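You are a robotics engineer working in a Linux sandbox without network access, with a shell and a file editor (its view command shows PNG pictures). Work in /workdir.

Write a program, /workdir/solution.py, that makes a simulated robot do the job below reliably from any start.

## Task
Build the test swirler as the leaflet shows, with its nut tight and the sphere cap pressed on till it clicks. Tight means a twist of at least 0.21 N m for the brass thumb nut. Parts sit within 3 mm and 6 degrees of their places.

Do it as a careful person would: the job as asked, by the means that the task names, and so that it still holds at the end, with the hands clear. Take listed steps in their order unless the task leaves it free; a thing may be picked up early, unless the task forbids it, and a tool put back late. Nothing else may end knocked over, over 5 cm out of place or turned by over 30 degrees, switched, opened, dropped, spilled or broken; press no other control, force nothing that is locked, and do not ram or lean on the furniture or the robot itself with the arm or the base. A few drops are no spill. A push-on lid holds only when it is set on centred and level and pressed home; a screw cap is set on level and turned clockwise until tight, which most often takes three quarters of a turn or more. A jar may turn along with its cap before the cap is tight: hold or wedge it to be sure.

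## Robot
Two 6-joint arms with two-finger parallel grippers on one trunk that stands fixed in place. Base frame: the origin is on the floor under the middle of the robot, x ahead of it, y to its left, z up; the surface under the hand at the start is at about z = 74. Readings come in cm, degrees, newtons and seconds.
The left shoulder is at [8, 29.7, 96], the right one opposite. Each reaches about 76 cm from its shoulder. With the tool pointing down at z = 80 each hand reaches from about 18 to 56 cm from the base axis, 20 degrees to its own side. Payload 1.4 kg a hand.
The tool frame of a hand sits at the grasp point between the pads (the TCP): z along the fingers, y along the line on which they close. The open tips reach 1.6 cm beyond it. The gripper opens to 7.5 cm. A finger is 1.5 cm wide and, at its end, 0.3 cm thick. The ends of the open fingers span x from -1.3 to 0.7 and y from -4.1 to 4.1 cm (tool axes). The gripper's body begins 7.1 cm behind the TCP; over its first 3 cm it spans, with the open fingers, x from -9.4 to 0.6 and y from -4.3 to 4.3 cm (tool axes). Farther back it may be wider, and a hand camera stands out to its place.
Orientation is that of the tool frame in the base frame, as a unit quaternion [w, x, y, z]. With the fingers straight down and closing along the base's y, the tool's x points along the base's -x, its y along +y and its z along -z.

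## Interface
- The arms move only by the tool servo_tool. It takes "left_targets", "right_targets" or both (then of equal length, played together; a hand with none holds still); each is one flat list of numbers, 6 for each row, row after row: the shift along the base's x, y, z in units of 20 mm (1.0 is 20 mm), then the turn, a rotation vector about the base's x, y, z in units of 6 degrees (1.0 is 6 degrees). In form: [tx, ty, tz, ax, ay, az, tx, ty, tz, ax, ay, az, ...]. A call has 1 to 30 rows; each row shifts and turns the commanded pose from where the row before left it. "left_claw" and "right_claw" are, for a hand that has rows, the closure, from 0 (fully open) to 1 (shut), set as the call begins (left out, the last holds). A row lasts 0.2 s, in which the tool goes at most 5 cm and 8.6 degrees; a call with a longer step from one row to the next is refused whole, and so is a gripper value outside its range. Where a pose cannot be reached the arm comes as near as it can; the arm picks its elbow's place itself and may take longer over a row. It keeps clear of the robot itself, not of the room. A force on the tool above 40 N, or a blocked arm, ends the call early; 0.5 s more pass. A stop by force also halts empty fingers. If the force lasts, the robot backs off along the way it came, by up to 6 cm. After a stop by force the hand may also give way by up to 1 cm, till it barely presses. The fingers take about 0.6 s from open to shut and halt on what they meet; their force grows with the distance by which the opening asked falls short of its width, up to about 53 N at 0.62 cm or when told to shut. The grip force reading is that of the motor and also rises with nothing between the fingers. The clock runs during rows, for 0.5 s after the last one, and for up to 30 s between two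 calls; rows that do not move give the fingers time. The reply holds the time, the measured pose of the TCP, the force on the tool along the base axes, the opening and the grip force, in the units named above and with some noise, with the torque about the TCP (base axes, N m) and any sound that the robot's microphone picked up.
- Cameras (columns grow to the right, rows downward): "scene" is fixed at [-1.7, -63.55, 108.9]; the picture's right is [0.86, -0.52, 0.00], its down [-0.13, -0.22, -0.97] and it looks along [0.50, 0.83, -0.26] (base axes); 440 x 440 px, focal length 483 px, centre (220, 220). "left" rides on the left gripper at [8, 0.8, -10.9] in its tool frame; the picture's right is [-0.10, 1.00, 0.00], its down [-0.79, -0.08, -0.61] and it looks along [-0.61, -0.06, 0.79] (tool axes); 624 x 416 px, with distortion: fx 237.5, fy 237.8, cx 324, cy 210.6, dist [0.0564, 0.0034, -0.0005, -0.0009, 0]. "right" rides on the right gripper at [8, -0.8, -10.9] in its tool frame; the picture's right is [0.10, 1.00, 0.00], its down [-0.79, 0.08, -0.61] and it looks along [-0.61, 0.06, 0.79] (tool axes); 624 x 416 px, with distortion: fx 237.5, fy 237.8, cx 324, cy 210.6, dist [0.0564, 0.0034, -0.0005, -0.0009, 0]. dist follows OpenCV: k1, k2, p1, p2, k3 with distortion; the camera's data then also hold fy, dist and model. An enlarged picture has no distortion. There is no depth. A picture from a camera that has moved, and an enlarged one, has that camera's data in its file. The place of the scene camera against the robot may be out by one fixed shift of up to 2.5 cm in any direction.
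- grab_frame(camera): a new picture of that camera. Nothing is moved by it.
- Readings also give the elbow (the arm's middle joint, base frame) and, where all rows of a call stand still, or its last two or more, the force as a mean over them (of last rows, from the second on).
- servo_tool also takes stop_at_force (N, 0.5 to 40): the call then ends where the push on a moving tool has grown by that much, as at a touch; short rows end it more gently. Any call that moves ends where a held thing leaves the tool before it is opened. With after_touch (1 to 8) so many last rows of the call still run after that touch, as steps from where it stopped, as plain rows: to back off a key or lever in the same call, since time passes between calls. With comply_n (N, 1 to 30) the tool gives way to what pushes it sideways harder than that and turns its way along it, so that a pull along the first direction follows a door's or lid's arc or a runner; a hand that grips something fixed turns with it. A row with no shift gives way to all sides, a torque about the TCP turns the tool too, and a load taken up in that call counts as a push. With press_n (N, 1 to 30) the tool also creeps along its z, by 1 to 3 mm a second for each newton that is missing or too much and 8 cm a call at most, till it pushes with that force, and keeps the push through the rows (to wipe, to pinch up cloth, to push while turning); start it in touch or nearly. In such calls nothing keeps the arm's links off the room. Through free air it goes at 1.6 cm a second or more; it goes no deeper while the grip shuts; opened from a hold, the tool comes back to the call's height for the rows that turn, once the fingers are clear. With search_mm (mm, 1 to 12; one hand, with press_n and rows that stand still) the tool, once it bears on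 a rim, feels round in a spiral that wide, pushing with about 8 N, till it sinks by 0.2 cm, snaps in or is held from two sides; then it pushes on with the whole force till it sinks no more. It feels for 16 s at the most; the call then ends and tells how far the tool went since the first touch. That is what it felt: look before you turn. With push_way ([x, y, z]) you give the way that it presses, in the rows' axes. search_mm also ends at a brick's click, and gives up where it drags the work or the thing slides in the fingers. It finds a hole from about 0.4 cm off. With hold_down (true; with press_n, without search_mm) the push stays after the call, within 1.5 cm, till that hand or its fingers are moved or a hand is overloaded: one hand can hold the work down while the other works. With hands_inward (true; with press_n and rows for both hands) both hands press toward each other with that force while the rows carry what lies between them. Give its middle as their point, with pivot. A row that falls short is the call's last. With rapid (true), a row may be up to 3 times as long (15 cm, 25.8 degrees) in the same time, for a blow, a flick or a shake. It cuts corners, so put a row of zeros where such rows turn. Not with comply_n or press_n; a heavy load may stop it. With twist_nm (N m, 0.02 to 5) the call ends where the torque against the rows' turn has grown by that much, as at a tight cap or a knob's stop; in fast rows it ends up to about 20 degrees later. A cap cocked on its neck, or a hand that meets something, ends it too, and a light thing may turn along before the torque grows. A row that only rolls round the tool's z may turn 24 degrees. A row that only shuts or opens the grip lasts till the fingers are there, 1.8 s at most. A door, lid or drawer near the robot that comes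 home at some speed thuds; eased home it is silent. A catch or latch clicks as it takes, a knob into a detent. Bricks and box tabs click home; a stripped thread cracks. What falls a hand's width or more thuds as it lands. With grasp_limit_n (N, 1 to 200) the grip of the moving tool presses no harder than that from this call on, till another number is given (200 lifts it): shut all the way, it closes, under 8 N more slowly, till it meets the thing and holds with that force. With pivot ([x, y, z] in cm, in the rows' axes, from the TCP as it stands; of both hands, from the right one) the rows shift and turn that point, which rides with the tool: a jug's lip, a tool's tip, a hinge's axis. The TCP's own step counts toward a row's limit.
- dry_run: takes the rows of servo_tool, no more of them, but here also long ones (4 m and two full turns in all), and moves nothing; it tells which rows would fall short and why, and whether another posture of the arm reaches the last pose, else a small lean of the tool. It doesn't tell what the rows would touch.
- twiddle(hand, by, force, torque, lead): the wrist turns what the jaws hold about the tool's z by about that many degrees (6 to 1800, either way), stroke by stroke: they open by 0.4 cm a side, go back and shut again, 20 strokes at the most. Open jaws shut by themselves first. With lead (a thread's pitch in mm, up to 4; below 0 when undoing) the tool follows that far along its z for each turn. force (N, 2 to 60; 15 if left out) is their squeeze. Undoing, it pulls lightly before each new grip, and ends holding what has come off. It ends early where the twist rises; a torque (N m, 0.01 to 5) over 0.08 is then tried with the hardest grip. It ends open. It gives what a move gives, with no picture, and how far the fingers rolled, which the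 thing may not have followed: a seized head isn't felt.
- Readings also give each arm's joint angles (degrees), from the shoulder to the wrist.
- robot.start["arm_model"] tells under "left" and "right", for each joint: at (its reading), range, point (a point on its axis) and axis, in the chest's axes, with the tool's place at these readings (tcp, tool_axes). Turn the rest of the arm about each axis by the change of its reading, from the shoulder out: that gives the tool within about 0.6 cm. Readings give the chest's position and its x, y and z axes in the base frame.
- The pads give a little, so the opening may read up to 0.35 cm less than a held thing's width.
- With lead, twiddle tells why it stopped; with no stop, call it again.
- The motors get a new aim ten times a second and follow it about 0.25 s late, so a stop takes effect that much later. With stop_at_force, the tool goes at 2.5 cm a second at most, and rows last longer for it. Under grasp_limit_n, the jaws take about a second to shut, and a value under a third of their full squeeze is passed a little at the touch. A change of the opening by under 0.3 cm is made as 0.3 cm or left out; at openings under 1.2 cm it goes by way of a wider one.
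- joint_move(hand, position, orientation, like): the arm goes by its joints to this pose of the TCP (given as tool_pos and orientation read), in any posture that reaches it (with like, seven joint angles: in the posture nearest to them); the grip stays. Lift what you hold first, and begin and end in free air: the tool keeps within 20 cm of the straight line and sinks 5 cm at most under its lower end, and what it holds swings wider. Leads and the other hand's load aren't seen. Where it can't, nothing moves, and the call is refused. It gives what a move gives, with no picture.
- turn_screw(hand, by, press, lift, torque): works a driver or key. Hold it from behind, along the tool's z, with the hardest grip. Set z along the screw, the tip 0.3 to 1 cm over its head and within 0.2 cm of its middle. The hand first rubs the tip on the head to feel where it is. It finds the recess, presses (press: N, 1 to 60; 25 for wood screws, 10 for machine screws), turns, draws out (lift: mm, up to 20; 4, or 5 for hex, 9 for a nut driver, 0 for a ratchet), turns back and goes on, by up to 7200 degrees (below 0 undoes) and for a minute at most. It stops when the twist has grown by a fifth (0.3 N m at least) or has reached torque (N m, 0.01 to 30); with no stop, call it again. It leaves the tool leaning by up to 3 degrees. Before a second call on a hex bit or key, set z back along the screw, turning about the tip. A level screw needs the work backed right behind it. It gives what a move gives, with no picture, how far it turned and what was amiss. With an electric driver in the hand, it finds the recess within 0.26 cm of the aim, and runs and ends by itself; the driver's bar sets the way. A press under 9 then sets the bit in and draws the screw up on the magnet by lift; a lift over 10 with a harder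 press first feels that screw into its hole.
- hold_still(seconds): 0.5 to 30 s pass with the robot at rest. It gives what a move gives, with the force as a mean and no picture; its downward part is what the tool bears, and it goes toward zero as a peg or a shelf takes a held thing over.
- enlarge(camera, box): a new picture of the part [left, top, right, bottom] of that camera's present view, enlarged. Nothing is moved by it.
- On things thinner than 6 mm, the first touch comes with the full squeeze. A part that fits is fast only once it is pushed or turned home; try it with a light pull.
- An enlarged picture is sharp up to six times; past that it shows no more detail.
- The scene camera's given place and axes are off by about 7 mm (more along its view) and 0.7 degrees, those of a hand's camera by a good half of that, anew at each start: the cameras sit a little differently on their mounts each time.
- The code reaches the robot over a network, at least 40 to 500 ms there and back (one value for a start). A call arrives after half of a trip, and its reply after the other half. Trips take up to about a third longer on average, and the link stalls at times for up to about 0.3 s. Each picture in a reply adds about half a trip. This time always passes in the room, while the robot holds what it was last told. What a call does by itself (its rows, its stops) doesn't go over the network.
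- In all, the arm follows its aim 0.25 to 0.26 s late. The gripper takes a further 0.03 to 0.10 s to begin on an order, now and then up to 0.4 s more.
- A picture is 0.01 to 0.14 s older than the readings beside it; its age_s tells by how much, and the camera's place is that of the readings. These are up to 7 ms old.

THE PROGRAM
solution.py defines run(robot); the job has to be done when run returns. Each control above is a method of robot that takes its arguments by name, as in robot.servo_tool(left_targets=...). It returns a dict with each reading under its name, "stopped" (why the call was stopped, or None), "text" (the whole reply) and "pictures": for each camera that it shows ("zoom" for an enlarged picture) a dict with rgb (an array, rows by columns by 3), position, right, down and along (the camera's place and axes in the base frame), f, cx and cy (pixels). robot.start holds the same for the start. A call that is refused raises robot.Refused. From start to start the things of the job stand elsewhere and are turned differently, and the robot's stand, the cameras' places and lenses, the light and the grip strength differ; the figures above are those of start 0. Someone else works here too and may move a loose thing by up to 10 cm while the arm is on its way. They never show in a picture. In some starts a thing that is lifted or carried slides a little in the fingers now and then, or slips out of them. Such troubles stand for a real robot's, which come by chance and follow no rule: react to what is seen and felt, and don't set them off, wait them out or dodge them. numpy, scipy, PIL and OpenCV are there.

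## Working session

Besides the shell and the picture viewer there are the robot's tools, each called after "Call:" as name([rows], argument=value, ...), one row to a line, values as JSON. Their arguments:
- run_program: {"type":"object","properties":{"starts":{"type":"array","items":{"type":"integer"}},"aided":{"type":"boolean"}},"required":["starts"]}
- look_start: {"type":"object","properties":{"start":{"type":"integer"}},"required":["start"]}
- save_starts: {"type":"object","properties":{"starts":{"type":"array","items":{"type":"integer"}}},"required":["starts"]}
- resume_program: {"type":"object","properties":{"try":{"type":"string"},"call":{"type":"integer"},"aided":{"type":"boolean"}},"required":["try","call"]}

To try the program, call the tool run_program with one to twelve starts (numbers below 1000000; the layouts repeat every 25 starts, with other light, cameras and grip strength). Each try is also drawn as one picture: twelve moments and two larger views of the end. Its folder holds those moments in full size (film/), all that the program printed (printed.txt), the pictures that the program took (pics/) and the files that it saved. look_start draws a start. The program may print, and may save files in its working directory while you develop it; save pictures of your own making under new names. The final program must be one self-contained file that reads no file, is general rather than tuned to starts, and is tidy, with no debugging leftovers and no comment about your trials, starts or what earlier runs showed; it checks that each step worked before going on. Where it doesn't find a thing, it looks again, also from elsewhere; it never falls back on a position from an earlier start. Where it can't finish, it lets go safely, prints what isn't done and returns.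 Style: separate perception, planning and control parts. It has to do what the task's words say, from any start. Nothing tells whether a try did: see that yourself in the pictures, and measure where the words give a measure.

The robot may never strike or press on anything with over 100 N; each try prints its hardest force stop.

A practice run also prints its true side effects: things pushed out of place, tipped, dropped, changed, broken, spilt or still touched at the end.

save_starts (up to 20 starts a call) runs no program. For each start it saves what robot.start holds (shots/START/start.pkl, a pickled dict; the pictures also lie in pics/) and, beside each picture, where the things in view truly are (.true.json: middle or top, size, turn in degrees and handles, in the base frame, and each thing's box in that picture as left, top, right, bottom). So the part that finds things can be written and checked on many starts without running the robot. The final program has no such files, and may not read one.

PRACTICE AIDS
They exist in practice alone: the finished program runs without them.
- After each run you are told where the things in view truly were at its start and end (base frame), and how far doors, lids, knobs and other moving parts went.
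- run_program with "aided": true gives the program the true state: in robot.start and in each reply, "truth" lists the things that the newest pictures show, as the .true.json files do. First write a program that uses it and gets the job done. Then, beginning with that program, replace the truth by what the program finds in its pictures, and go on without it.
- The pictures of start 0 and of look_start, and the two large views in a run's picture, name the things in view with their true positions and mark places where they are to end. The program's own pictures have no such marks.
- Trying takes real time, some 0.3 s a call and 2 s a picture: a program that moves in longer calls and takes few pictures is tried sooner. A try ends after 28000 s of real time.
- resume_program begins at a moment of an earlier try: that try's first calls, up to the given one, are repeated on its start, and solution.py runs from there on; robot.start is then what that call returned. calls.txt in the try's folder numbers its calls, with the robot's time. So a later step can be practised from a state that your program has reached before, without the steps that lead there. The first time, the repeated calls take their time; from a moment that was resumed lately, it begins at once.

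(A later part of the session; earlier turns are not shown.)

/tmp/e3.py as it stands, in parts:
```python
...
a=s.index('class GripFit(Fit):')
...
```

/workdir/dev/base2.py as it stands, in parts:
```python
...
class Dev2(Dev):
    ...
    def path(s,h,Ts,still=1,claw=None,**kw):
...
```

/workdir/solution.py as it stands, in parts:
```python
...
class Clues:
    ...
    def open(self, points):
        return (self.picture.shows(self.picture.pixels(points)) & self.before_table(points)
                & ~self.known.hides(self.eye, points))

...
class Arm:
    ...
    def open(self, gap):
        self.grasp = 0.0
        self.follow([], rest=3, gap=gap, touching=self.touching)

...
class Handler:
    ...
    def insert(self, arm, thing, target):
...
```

```bash
cd /workdir; python3 - <<'E'
import ast,re,collections
src=open('solution.py').read(); tree=ast.parse(src)
words=collections.Counter(re.findall(r'[A-Za-z_][A-Za-z_0-9]*',src))
names=set()
for n in ast.walk(tree):
    if isinstance(n,(ast.FunctionDef,ast.ClassDef)): names.add(n.name)
    elif isinstance(n,ast.Name) and isinstance(n.ctx,ast.Store): names.add(n.id)
    elif isinstance(n,ast.Attribute) and isinstance(n.ctx,ast.Store): names.add(n.attr)
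    elif isinstance(n,ast.alias): names.add(n.asname or n.name)
print('once:',[n for n in names if words[n]<2])
for f in ast.walk(tree):
    if isinstance(f,ast.FunctionDef):
        st={n.id for n in ast.walk(f) if isinstance(n,ast.Name) and isinstance(n.ctx,ast.Store)}|{a.arg for a in f.args.args}
        ld={n.id for n in ast.walk(f) if isinstance(n,ast.Name) and isinstance(n.ctx,ast.Load)}
        u=st-ld-{'_','self'}
        if u: print(f.name,u)
E
grep -n "\.count\b" solution.py; sed -n '/^class Job/,$p' solution.py
```

```text
once: []
edges {'eye'}
__init__ {'counts'}
797:        self.step, self.support, self.count = np.zeros(6), 0.0, 0
858:            self.support, self.count = 0.0, 0
873:        self.information, self.support, self.count = stiffness[best], hits[best].mean(), len(J)
class Job:
    MOST_TROUBLES, MOST_IMPASSES, MOST_STEPS, MOST_SECONDS = 20, 3, 130, 4200  # before giving up

    def __init__(self, robot):
        start = robot.start
        chains = {hand: Chain(start['arm_model'][hand], np.array(start['chest position'])) for hand in HANDS}
        mounts = {hand: inv(pose_read(start, hand)) @ camera_read(start['pictures'][hand]) for hand in HANDS}
        calibration = Calibration(chains, mounts)
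        self.world = World()
        self.arms = {hand: Arm(robot, hand, calibration) for hand in HANDS}
        planner = Planner(self.world, calibration)
        self.strategy = Strategy(self.world, planner)
        self.handler = Handler(self.arms, self.world, planner, Eyes(self.world, calibration))
        self.scout, self.spanner = Scout(self.handler), Spanner(self.handler)
        self.explored = self.tight = False
        self.move = None  # the one that is under way
        self.unchecked = None  # an arm and the part that it has just put down

    def steps_left(self):
        """The leaflet's steps that are not done, in their order: a name and the part that it is about."""
        steps = [('%s put on' % kind.name, kind) for kind in ORDER if self.strategy.loose(kind)]
        if not self.tight:
            steps.insert(len(steps) - len(self.strategy.loose(CAP)), ('nut tightened', None))
        return steps

    def in_hand(self):
        return [thing for thing in self.world.things if isinstance(thing.host, Arm)]

    def advance(self):
        """Does the one thing that is due."""
        if not self.explored:
            self.scout.explore()
            self.explored = True
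        elif self.world.missing():
            self.recover(self.world.missing()[0])
        elif self.unchecked:
            due, self.unchecked = self.unchecked, None
            self.scout.check(*due)
        elif self.in_hand():
            self.put_down(self.in_hand()[0])
        else:
            self.build(self.steps_left()[0][1])

    def recover(self, thing):
        self.scout.recover(thing)
        if thing.host is self.world.plate:
            self.unchecked = self.scout.free_arm(thing.middle), thing

    def build(self, kind):
        move = self.move = self.strategy.next_move(kind) if kind else self.strategy.settle_plate()
        if move:
            self.handler.carry(move)
            self.move, self.unchecked = None, (self.arms[move.transfer.hand], move.transfer.thing)
        elif kind:
            self.loosen(kind)
        else:
            self.spanner.tighten(self.world.all(NUT)[0])
            self.tight = True

    def loosen(self, kind):
        """With no move left: asks for less room, and then looks at the loose parts anew."""
        if self.world.leeway < 1.5:
            self.world.leeway += 0.8
            return
        for thing in self.strategy.loose(kind):
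            if thing.host is None:
                thing.lose()
        raise Impasse('no grip takes the %s to its place' % kind.name)

    def put_down(self, thing):
        """Ends a move that was broken off, or else leaves the part where it can be taken anew."""
        arm = self.handler.arm(thing.host.hand)
        target = self.move.target if self.move else self.strategy.put_away(arm, thing)
        if target:
            self.handler.put(arm, thing, target)
        else:
            self.handler.abandon(arm, thing)
        self.move, self.unchecked = None, (arm, thing)

    def take_stock(self):
        """After a trouble: a move goes on only if its host has to be found first; else its grip is shunned."""
        slipped = [thing for thing in self.in_hand() if not thing.host.grasp]
        for thing in slipped:
            thing.lose()
        if self.move and not (self.in_hand() and self.move.target.host in self.world.missing()):
            self.handler.planner.setbacks[self.move.transfer.key] += not slipped
            self.move = None
        for arm in self.arms.values():
            with suppress(Trouble):
                self.handler.back_off(arm)

    def work(self):
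        troubles = impasses = 0
        for _ in range(self.MOST_STEPS):
            late = max(arm.reply['clock'] for arm in self.arms.values()) > self.MOST_SECONDS
            done = not (self.steps_left() or self.unchecked)
            if done or late or troubles >= self.MOST_TROUBLES or impasses >= self.MOST_IMPASSES:
                break
            try:
                self.advance()
            except Exception as trouble:
                print('Trouble:', trouble)
                troubles, impasses = troubles + 1, impasses + isinstance(trouble, Impasse)
                self.take_stock()

    def withdraw(self):
        """Leaves what the hands hold and takes them clear; what is missing may still be where it was last."""
        self.move = None
        for thing in self.world.missing():
            if thing.trail:
                thing.put(thing.trail[0])
        for leave in (self.put_down, lambda thing: self.handler.abandon(thing.host, thing)):
            for thing in self.in_hand():
                with suppress(Trouble):
                    leave(thing)
        for arm in self.arms.values():
            with suppress(Trouble):
                self.handler.rise(arm)
                self.handler.travel(arm, self.handler.planner.home(arm.hand, aside=0))


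def run(robot):
    job = Job(robot)
    job.work()
    job.withdraw()
    left = [name for name, _ in job.steps_left()]
    print('Not done: ' + ', '.join(left) if left else 'The swirler is built.')
```

```bash
cd /workdir && ls && wc solution.py && cat dev/build.sh && grep -n "count" src/f_fit.py && grep -n "\.count" -r src dev/tail.py
```

```text
bak
dev
pics
runs
shots
solution.py
src
start0
  2884  16642 144826 solution.py
#!/bin/bash
# build.sh            dev solution;  build.sh RUN N  resume from state;  build.sh final
cd /workdir
cat src/[a-z]_*.py dev/tail.py > dev/lib.py
if [ "$1" = final ]; then cat src/[a-z]_*.py | grep -vE '^\s*(note|shown)\(' > solution.py
elif [ -n "$1" ]; then (cat dev/lib.py; echo "RESUME=('/workdir/runs/$1',$2)") > solution.py
else (cat dev/lib.py; echo "RESUME=None") > solution.py; fi
python3 -c "import ast;ast.parse(open('solution.py').read())"
103:        self.step, self.support, self.count = np.zeros(6), 0.0, 0
164:            self.support, self.count = 0.0, 0
179:        self.information, self.support, self.count = stiffness[best], hits[best].mean(), len(J)
199:    def slid_guesses(self, down, count=3):
210:        for _ in range(count):
src/f_fit.py:103:        self.step, self.support, self.count = np.zeros(6), 0.0, 0
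src/f_fit.py:164:            self.support, self.count = 0.0, 0
src/f_fit.py:179:        self.information, self.support, self.count = stiffness[best], hits[best].mean(), len(J)
src/h_survey.py:86:        self.counts = np.zeros((len(View.NAMES),) + self.GRID.shape, np.float32)
src/h_survey.py:91:            for index, counts in enumerate(self.counts):
src/h_survey.py:94:        self.total = self.counts.sum(0)
src/h_survey.py:113:        table = self.counts[0]
src/h_survey.py:114:        counts = sum(self.counts[View.NAMES.index(name)] for name in kind.tints if name != 'table')
src/h_survey.py:137:        table = (self.counts[0] > 0.25 * self.total)[self.GRID.index(grid.spots)]
dev/tail.py:22:    note('  fit',name,f.support,f.count,*a)
```

```bash
cd /workdir && sed -n 92,185p src/f_fit.py; sed -n 15,30p dev/tail.py
```

```text
class Fit:
    """A shape's pose as fitted to pictures, and the share of its edges that were found."""

    GRID = 0.25
    STAGES = ((4, 1), (2.5, 12), (1.3, 40), (0.8, 60), (0.7, 1))  # width in pixels, tries
    SHARPNESS = 1  # a higher one gives faint edges less weight

    def __init__(self, picture, shape, guess, doubt, covers=None):
        """doubt: how far off the guess may be along and about its own axes (one sigma)."""
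        self.picture, self.shape, self.guess, self.covers = picture, shape, guess, covers
        self.doubt = np.maximum(np.array(doubt, float), 1e-3)
        self.step, self.support, self.count = np.zeros(6), 0.0, 0
        self.information = np.zeros((6, 6))
        self.random = np.random.default_rng(0)
        loose = picture.scale(guess[:3, 3]) * self.doubt[:3].max()
        if loose > 3 and self.STAGES is Fit.STAGES:
            self._jump(min(2.5 * loose, 90))
        for width, tries in self.STAGES:
            if width <= max(2.5, loose):
                self._settle(width, tries)

    @property
    def pose(self):
        return self.guess @ from_step(self.step)

    def _samples(self):
        """Visible edge samples: their points, pixels, normals, and pixel motion per unit of step."""
        picture, T = self.picture, self.pose
        eye = picture.camera[:3, 3]
        local = self.shape.edges(apply(inv(T), eye), 5 / picture.scale(T[:3, 3]))
        samples = placed(T, local)
        pixels = picture.pixels(samples[:, :3])
        keep = picture.shows(pixels)
        if self.covers is not None and keep.any():
            keep[keep] = ~self.covers.hides(eye, samples[keep, :3])
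        local, samples, pixels = local[keep], samples[keep], pixels[keep]
        along = unit(picture.pixels(samples[:, :3] + 0.01 * samples[:, 3:]) - pixels)
        motion = [picture.pixels(apply(self.guess @ from_step(self.step + d), local[:, :3])) - pixels
                  for d in 1e-3 * np.eye(6)]
        return local[:, :3], pixels, along[:, ::-1] * [1, -1], np.stack(motion, -1) / 1e-3

    def _jump(self, reach):
        _, pixels, normals, motion = self._samples()
        if len(pixels) >= 10:
            wanted = np.tile(self.picture.best_shift(pixels, normals, reach), len(pixels))
            J = motion.reshape(-1, 6)
            noise = len(pixels) * 1.0
            self.step += np.linalg.solve(J.T @ J / noise + np.diag(self.doubt ** -2),
                                         J.T @ wanted / noise)

    def _survey(self, width, reach):
        """Along each sample's normal: how much edge lies within about width pixels, and where."""
        _, pixels, normals, motion = self._samples()
        if len(pixels) < 8:
            return None
        offsets = np.arange(-reach, reach + 0.01, self.GRID)
        strength, exact = self.picture.edges_across(pixels, normals, offsets)
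        strength, sigma = strength ** self.SHARPNESS, width / self.GRID
        near, pull = (gaussian_filter1d(a, sigma, axis=1, mode='constant') * sigma * 2.507
                      for a in (strength, strength * exact))
        J = np.einsum('nk,nkj->nj', normals, motion)

        def lookup(table, steps):
            columns = np.clip(np.round((steps @ J.T + reach) / self.GRID), 0, len(offsets) - 1)
            return table[np.arange(len(J)), columns.astype(int)]

        return J, partial(lookup, near), partial(lookup, pull / (near + 1e-9))

    def _settle(self, width, tries):
        """Pulls the samples to the edges within about width pixels, from several beginnings."""
        survey = self._survey(width, np.ceil(3 * width + (6 if tries > 1 else 1)))
        if survey is None:
            self.support, self.count = 0.0, 0
            return
        J, near, pull = survey
        variance, prior = 6 * width ** 2, np.diag(self.doubt ** -2)
        scatter = np.linalg.cholesky(inv(6 * J.T @ J / len(J) / 2.5 ** 2 + prior))
        steps = self.random.normal(size=(tries, 6)) @ scatter.T
        steps[0] = 0
        for _ in range(10):
            weight = (1 - 0.25 / (near(steps) + 0.25)) / variance
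            stiffness = (weight[:, None] * J.T) @ J
            push = (weight * pull(steps)) @ J - prior @ self.step
            steps = np.linalg.solve(stiffness + prior, push[..., None])[..., 0]
        hits = np.minimum(near(steps), 1)
        best = np.argmax(hits.sum(1) - 3 * (((self.step + steps) / self.doubt) ** 2).sum(1))
        self.step = self.step + steps[best]
        self.information, self.support, self.count = stiffness[best], hits[best].mean(), len(J)


def fused(fits, doubt, unmodelled):
    """The step that suits fits to several pictures, all from one guess; each picture may be off by unmodelled."""
    weights = [inv(inv(fit.information + 1e-4 * np.eye(6)) + np.diag(np.square(unmodelled))) for fit in fits]
    return np.linalg.solve(np.diag(np.power(doubt, -2.0)) + sum(weights),
    eye=pic.camera[:3,3]; s=placed(T,shape.edges(apply(inv(T),eye),6/pic.scale(T[:3,3])))
    if covers is not None: s=s[~covers.hides(eye,s[:,:3])]
    for u,v in pic.pixels(s[:,:3]):
        if abs(u)<5000 and abs(v)<5000: cv2.circle(im,(int(u*16),int(v*16)),10,col,-1,cv2.LINE_AA,4)
    return im
def shown(picture,f,name,*a):
    if SPY is None: return
    note('  fit',name,f.support,f.count,*a)
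    os.makedirs('fits',exist_ok=True)
    im=drawn(picture,f.shape,f.pose,f.covers); cv2.putText(im,'%d %s %.2f'%(SPY.n,name,f.support),(4,400),0,.6,(255,255,0),2)
    cv2.imwrite('fits/%04d_%s.jpg'%(SPY.n,name.split()[-1]),im[...,::-1])
class Spy:
    def __init__(s,robot,n=0): s.r=robot; s.start=robot.start; s.Refused=robot.Refused; s.log=[]; s.n=n; s.clock=0; s.truth=robot.start.get('truth')
    def __getattr__(s,name):
        def f(**kw):
            r=getattr(s.r,name)(**kw); s.n+=1; s.clock=r.get('clock',s.clock); s.truth=r.get('truth',s.truth)
```

```bash
cd /workdir && cp solution.py bak/solution_final_036.py && python3 - <<'E'
import sys; sys.path.insert(0,'/tmp')
p='src/f_fit.py'; s=open(p).read()
s=s.replace("self.step, self.support, self.count = np.zeros(6), 0.0, 0","self.step, self.support = np.zeros(6), 0.0")
s=s.replace("            self.support, self.count = 0.0, 0\n","            self.support = 0.0\n")
s=s.replace("self.information, self.support, self.count = stiffness[best], hits[best].mean(), len(J)","self.information, self.support = stiffness[best], hits[best].mean()")
open(p,'w').write(s)
p='dev/tail.py'; s=open(p).read()
s=s.replace("f.support,f.count,*a","f.support,*a")
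open(p,'w').write(s)
E
dev/build.sh final; diff bak/solution_final_036.py solution.py; grep -n "\.count\b" solution.py; python3 -m pyflakes solution.py 2>&1 | head; python3 -c "import solution; print('ok')"; grep -nE "open\(|np\.load|imwrite|imread|pickle" solution.py
```

```text
797c797
<         self.step, self.support, self.count = np.zeros(6), 0.0, 0
---
>         self.step, self.support = np.zeros(6), 0.0
858c858
<             self.support, self.count = 0.0, 0
---
>             self.support = 0.0
873c873
<         self.information, self.support, self.count = stiffness[best], hits[best].mean(), len(J)
---
>         self.information, self.support = stiffness[best], hits[best].mean()
python3.13: No module named pyflakes
ok
1415:    def open(self, points):
1519:            matches.append(np.where(clues.open(samples[:, :3]), clues.match(samples, 0.1), 0.35))
1521:            tints.append(clues.tinted(self.kind, points[clues.open(points)]))
2272:    def open(self, gap):
2329:            arm.open(max(arm.gap + Planner.LETTING_GO, 1.5))
2352:        arm.open(grip.width + opening)
2486:        arm.open(arm.gap + Planner.LETTING_GO + 0.2)
2537:            arm.open(gap)
2598:            arm.open(FULL_GAP)
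2618:                arm.open(gap)
2621:            arm.open(FULL_GAP)
```

Call:
run_program(starts=[20,21,22,23,24])

```text
start 20: the program ran to its end; ended at 1235 s after 589 calls; force stops 0; side effects: none; picture: runs/037_start20/film.png
truly, at the start (base frame, cm): swirler back plate middle [43.7, 13.1, 80.8], turned -96.0 degrees; swirler vane middle [32.4, 36.5, 76.5], turned -91.0 degrees; swirler vane middle [32.3, 29.7, 76.5], turned -91.0 degrees; swirler vane middle [36.2, 36.4, 76.5], turned -91.0 degrees; swirler vane middle [36.1, 29.6, 76.5], turned -91.0 degrees; swirler vane middle [40.0, 36.3, 76.5], turned -91.0 degrees; swirler vane middle [39.9, 29.5, 76.5], turned -91.0 degrees; swirler vane middle [43.8, 36.2, 76.5], turned -91.0 degrees; swirler vane middle [43.7, 29.4, 76.5], turned -91.0 degrees; swirler vane middle [47.6, 36.1, 76.5], turned -91.0 degrees; swirler hub middle [24.3, 30.0, 76.7], turned -124.0 degrees; swirler shroud middle [48.8, -9.7, 76.0], turned -38.0 degrees; neck plug middle [26.1, -19.1, 75.1], turned 28.0 degrees; clamp collar middle [28.7, 16.1, 74.4], turned -96.0 degrees; brass thumb nut middle [28.6, -9.6, 74.7], turned -132.0 degrees; sphere cap middle [32.3, -19.1, 75.0], turned -94.0 degrees
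truly, at the end (base frame, cm): swirler back plate middle [43.7, 13.1, 80.8], turned -96.0 degrees; swirler vane middle [40.3, 9.8, 76.5], turned 74.0 degrees; swirler vane middle [39.0, 12.8, 76.5], turned -146.0 degrees; swirler vane middle [46.4, 9.2, 76.5], turned 154.0 degrees; swirler vane middle [43.2, 8.4, 76.5], turned 114.0 degrees; swirler shroud middle [43.7, 13.1, 80.0], turned -26.0 degrees; neck plug middle [43.8, 13.1, 82.5], turned 69.0 degrees; clamp collar middle [43.8, 13.1, 84.0], turned 1.0 degrees; brass thumb nut middle [43.7, 13.1, 85.2], turned 142.0 degrees; sphere cap middle [43.7, 13.1, 88.2], turned 32.0 degrees; rest button middle [29.1, -33.5, 76.3], turned -90.0 degrees; short sphere post middle [34.3, -33.5, 77.7], turned -90.0 degrees; locating dowel middle [29.1, -38.5, 77.2], turned -90.0 degrees; rest button middle [34.3, -38.5, 76.3], turned -90.0 degrees; tall sphere post middle [39.5, -38.5, 79.2], turned -90.0 degrees; heel post middle [39.5, -33.5, 77.2], turned -90.0 degrees
Trouble: the fingers missed the nut
The swirler is built.

start 21: the program ran to its end; ended at 1463 s after 637 calls; force stops 0; side effects: none; picture: runs/037_start21/film.png
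truly, at the start (base frame, cm): swirler back plate middle [55.2, 23.2, 80.8], turned -86.0 degrees; swirler vane middle [46.9, 47.8, 76.5], turned -101.0 degrees; swirler vane middle [45.7, 41.1, 76.5], turned -101.0 degrees; swirler vane middle [50.7, 47.1, 76.5], turned -101.0 degrees; swirler vane middle [49.4, 40.4, 76.5], turned -101.0 degrees; swirler vane middle [54.4, 46.4, 76.5], turned -101.0 degrees; swirler vane middle [53.2, 39.7, 76.5], turned -101.0 degrees; swirler vane middle [58.2, 45.7, 76.5], turned -101.0 degrees; swirler vane middle [56.9, 39.0, 76.5], turned -101.0 degrees; swirler vane middle [61.9, 45.0, 76.5], turned -101.0 degrees; swirler hub middle [34.5, 17.3, 76.7], turned -76.0 degrees; swirler shroud middle [52.0, -1.4, 76.0], turned -156.0 degrees; neck plug middle [37.3, 36.6, 75.1], turned 66.0 degrees; clamp collar middle [31.5, 46.8, 74.4], turned 42.0 degrees; brass thumb nut middle [44.0, 25.4, 74.7], turned -69.0 degrees; sphere cap middle [29.5, 8.6, 75.0], turned 171.0 degrees
truly, at the end (base frame, cm): swirler back plate middle [44.2, 12.6, 80.8], turned 14.0 degrees; swirler vane middle [40.3, 10.0, 76.5], turned 64.0 degrees; swirler vane middle [46.9, 16.5, 76.5], turned -95.0 degrees; swirler vane middle [42.9, 8.1, 76.5], turned 104.0 degrees; swirler vane middle [43.8, 17.3, 76.5], turned -55.0 degrees; swirler vane middle [48.7, 13.8, 76.5], turned -135.0 degrees; swirler vane middle [40.9, 16.0, 76.5], turned -15.0 degrees; swirler vane middle [39.5, 13.1, 76.5], turned -155.0 degrees; swirler vane middle [48.4, 10.6, 76.5], turned 5.0 degrees; swirler vane middle [46.1, 8.3, 76.5], turned 145.0 degrees; swirler hub middle [44.2, 12.6, 78.1], turned 108.0 degrees; swirler shroud middle [44.2, 12.6, 80.0],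 turned -153.0 degrees; neck plug middle [44.2, 12.6, 82.5], turned 113.0 degrees; clamp collar middle [44.2, 12.6, 84.0], turned 56.0 degrees; brass thumb nut middle [44.2, 12.6, 85.2], turned -159.0 degrees; sphere cap middle [44.2, 12.6, 88.2], turned -130.0 degrees
The swirler is built.

start 22: the program ran to its end; ended at 1948 s after 938 calls; force stops 0; side effects: none; picture: runs/037_start22/film.png
truly, at the start (base frame, cm): swirler back plate middle [58.9, 10.6, 80.8], turned -90.0 degrees; swirler vane middle [46.2, 32.1, 76.5], turned -81.0 degrees; swirler vane middle [47.3, 25.4, 76.5], turned -81.0 degrees; swirler vane middle [50.0, 32.7, 76.5], turned -81.0 degrees; swirler vane middle [51.0, 26.0, 76.5], turned -81.0 degrees; swirler vane middle [53.7, 33.3, 76.5], turned -81.0 degrees; swirler vane middle [54.8, 26.6, 76.5], turned -81.0 degrees; swirler vane middle [57.5, 33.9, 76.5], turned -81.0 degrees; swirler vane middle [58.5, 27.1, 76.5], turned -81.0 degrees; swirler vane middle [61.2, 34.5, 76.5], turned -81.0 degrees; swirler hub middle [43.6, 12.1, 76.7], turned -12.0 degrees; swirler shroud middle [57.7, -21.1, 76.0], turned -148.0 degrees; neck plug middle [38.4, 21.0, 75.1], turned 164.0 degrees; clamp collar middle [43.8, -20.5, 74.4], turned -43.0 degrees; brass thumb nut middle [61.2, -2.8, 74.7], turned 89.0 degrees; sphere cap middle [41.8, 2.6, 75.0], turned 119.0 degrees
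truly, at the end (base frame, cm): swirler back plate middle [46.5, 13.6, 80.8], turned 1.0 degrees; swirler vane middle [42.0, 15.1, 76.5], turned -169.0 degrees; swirler vane middle [42.1, 11.9, 76.5], turned 51.0 degrees; swirler vane middle [47.3, 9.0, 76.5], turned -49.0 degrees; swirler vane middle [44.2, 9.4, 76.5], turned -89.0 degrees; swirler shroud middle [46.4, 13.5, 80.0], turned -153.0 degrees; neck plug middle [46.5, 13.5, 82.5], turned 4.0 degrees; clamp collar middle [46.5, 13.5, 84.0], turned -93.0 degrees; brass thumb nut middle [46.5, 13.6, 85.2], turned -132.0 degrees; sphere cap middle [46.5, 13.6, 88.2], turned -44.0 degrees; door lever middle [8.9, 47.2, 102.1], turned to -0.0 degrees (shut 0.0, open 40.0); rest button middle [44.1, -38.5, 76.3], turned -90.0 degrees; locating dowel middle [44.1, -43.5, 77.2], turned -90.0 degrees; short sphere post middle [49.3, -38.5, 77.7], turned -90.0 degrees; strap clamp middle [37.8, -50.7, 74.5], turned -90.0 degrees; rest button middle [49.3, -43.5, 76.3], turned -90.0 degrees
truly, parts that move: door lever turns from 0 (shut) to 40 (open) degrees: -0 at the start, -0 to -0 on the way, -0 at the end
Trouble: a part has slipped out of the left hand
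Trouble: the fingers met something at the vane
Trouble: the collar is not where it was
The swirler is built.

start 23: the program ran to its end; ended at 1401 s after 679 calls; force stops 0; side effects: none; picture: runs/037_start23/film.png
truly, at the start (base frame, cm): swirler back plate middle [49.5, 2.0, 80.8], turned 8.0 degrees; swirler vane middle [36.8, 27.6, 76.5], turned -68.0 degrees; swirler vane middle [39.4, 21.3, 76.5], turned -68.0 degrees; swirler vane middle [40.3, 29.0, 76.5], turned -68.0 degrees; swirler vane middle [42.9, 22.7, 76.5], turned -68.0 degrees; swirler vane middle [43.9, 30.5, 76.5], turned -68.0 degrees; swirler vane middle [46.4, 24.2, 76.5], turned -68.0 degrees; swirler vane middle [47.4, 31.9, 76.5], turned -68.0 degrees; swirler vane middle [50.0, 25.6, 76.5], turned -68.0 degrees; swirler vane middle [50.9, 33.4, 76.5], turned -68.0 degrees; swirler hub middle [68.8, 30.0, 76.7], turned -13.0 degrees; swirler shroud middle [60.8, -18.8, 76.0], turned 29.0 degrees; neck plug middle [35.7, 1.9, 75.1], turned -43.0 degrees; clamp collar middle [38.2, 10.1, 74.4], turned 153.0 degrees; brass thumb nut middle [43.8, -17.7, 74.7], turned -119.0 degrees; sphere cap middle [37.1, -10.7, 75.0], turned -37.0 degrees
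truly, at the end (base frame, cm): swirler back plate middle [42.8, 10.5, 80.8], turned 139.0 degrees; swirler vane middle [45.2, 14.5, 76.5], turned 90.0 degrees; swirler vane middle [42.0, 15.1, 76.5], turned 129.0 degrees; swirler vane middle [47.2, 8.8, 76.5], turned 9.0 degrees; swirler vane middle [39.2, 13.6, 76.5], turned 169.0 degrees; swirler vane middle [45.0, 6.4, 76.5], turned -31.0 degrees; swirler vane middle [47.2, 12.0, 76.5], turned 49.0 degrees; swirler vane middle [39.1, 7.5, 76.5], turned 69.0 degrees; swirler vane middle [38.1, 10.6, 76.5], turned -151.0 degrees; swirler vane middle [41.9, 5.9, 76.5], turned 109.0 degrees; swirler hub middle [42.8, 10.5, 78.1], turned 98.0 degrees; swirler shroud middle [42.8, 10.4, 80.0], turned 62.0 degrees; neck plug middle [42.8, 10.5, 82.5], turned 51.0 degrees; clamp collar middle [42.8, 10.5, 84.0], turned -161.0 degrees; brass thumb nut middle [42.8, 10.5, 85.2], turned 110.0 degrees; sphere cap middle [42.8, 10.5, 88.2], turned -44.0 degrees
The swirler is built.

start 24: the program ran to its end; ended at 1657 s after 686 calls; force stops 0; side effects: none; picture: runs/037_start24/film.png
truly, at the start (base frame, cm): swirler back plate middle [61.6, 20.3, 80.8], turned -94.0 degrees; swirler vane middle [42.1, 41.4, 76.5], turned -84.0 degrees; swirler vane middle [42.9, 34.6, 76.5], turned -84.0 degrees; swirler vane middle [45.9, 41.8, 76.5], turned -84.0 degrees; swirler vane middle [46.7, 35.1, 76.5], turned -84.0 degrees; swirler vane middle [49.7, 42.2, 76.5], turned -84.0 degrees; swirler vane middle [50.4, 35.5, 76.5], turned -84.0 degrees; swirler vane middle [53.5, 42.6, 76.5], turned -84.0 degrees; swirler vane middle [54.2, 35.9, 76.5], turned -84.0 degrees; swirler vane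 middle [57.3, 43.1, 76.5], turned -84.0 degrees; swirler hub middle [56.0, 2.9, 76.7], turned 103.0 degrees; swirler shroud middle [60.6, -10.8, 76.0], turned -100.0 degrees; neck plug middle [48.9, 24.3, 75.1], turned -164.0 degrees; clamp collar middle [44.1, -7.7, 74.4], turned 68.0 degrees; brass thumb nut middle [43.1, 4.4, 74.7], turned -78.0 degrees; sphere cap middle [68.2, 4.1, 75.0], turned -95.0 degrees
truly, at the end (base frame, cm): swirler back plate middle [45.8, 19.9, 80.8], turned 23.0 degrees; swirler vane middle [42.4, 16.7, 76.5], turned 73.0 degrees; swirler vane middle [41.1, 19.6, 76.5], turned -147.0 degrees; swirler vane middle [45.2, 15.2, 76.5], turned 113.0 degrees; swirler vane middle [48.4, 16.0, 76.5], turned 153.0 degrees; swirler shroud middle [45.8, 19.9, 80.0], turned -74.0 degrees; neck plug middle [45.9, 19.9, 82.5], turned -94.0 degrees; clamp collar middle [45.8, 19.8, 84.0], turned 86.0 degrees; brass thumb nut middle [45.8, 19.9, 85.2], turned -133.0 degrees; sphere cap middle [68.2, 4.1, 75.0], turned -95.0 degrees; door lever middle [13.9, 57.2, 102.1], turned to -0.0 degrees (shut 0.0, open 40.0); strap clamp middle [42.8, -40.7, 74.5], turned -90.0 degrees; rest button middle [49.1, -28.5, 76.3], turned -90.0 degrees; locating dowel middle [49.1, -33.5, 77.2], turned -90.0 degrees; short sphere post middle [54.3, -28.5, 77.7], turned -90.0 degrees; clamp thumb nut middle [42.8, -49.5, 74.7], turned 180.0 degrees
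truly, parts that move: door lever turns from 0 (shut) to 40 (open) degrees: -0 at the start, -0 to -0 on the way, -0 at the end
Trouble: no grip takes the sphere cap to its place
Trouble: no grip takes the sphere cap to its place
Trouble: no grip takes the sphere cap to its place
Not done: sphere cap put on
```

View /workdir/runs/037_start24/film.png

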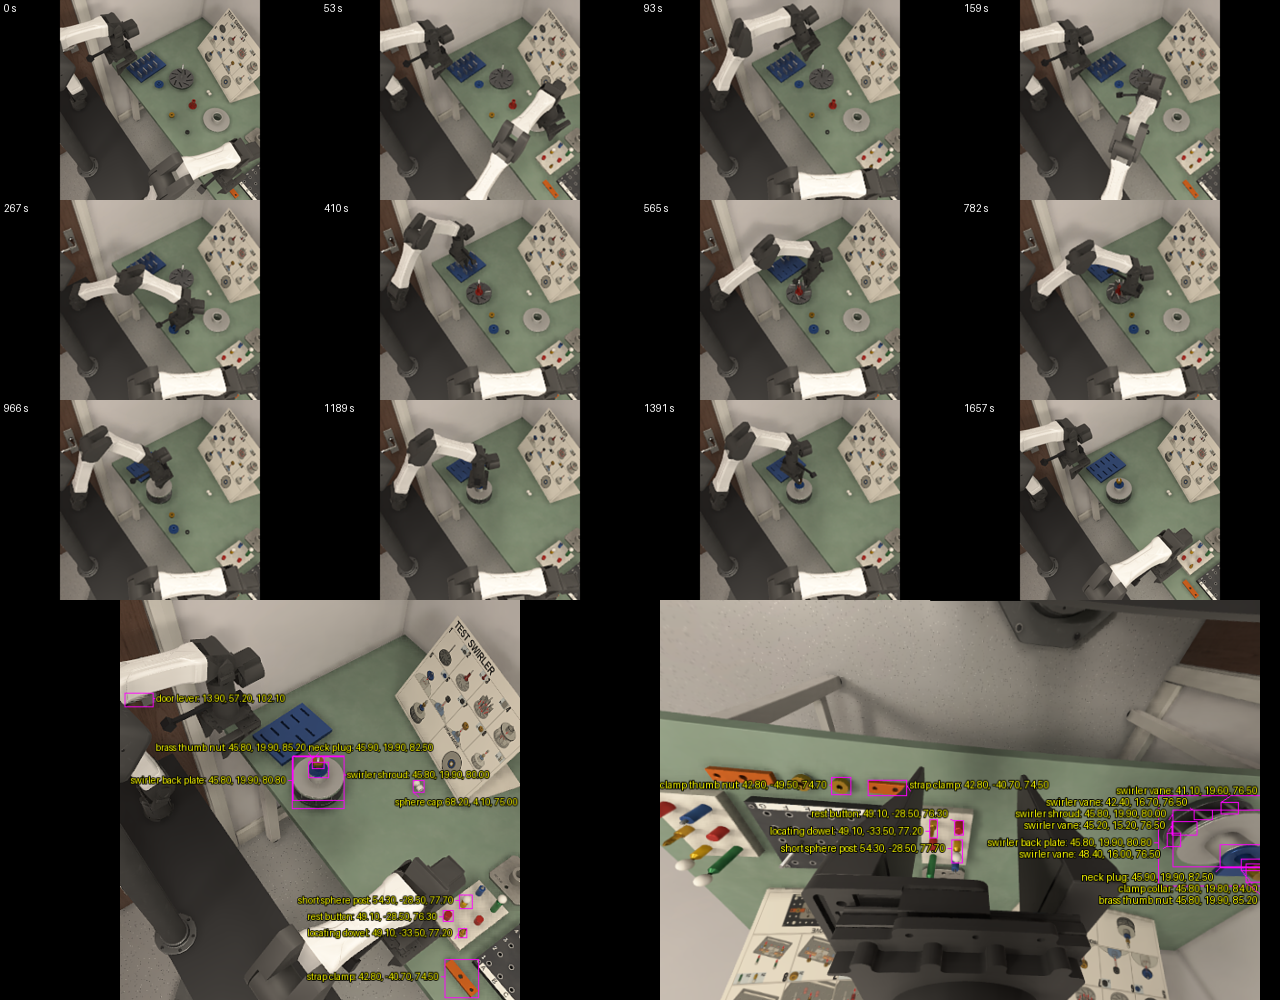

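```bash
cd /workdir && wc -l src/*
```

```text
    92 src/a_geom.py
   135 src/b_kin.py
   217 src/c_shapes.py
    54 src/d_hand.py
   196 src/e_kit.py
   228 src/f_fit.py
    94 src/g_calib.py
   189 src/h_survey.py
   168 src/i_eyes.py
   159 src/i_search.py
   409 src/k_plan.py
   218 src/l_strategy.py
   142 src/m_control.py
   284 src/n_job.py
   197 src/o_scout.py
   132 src/p_job.py
  2914 total
```

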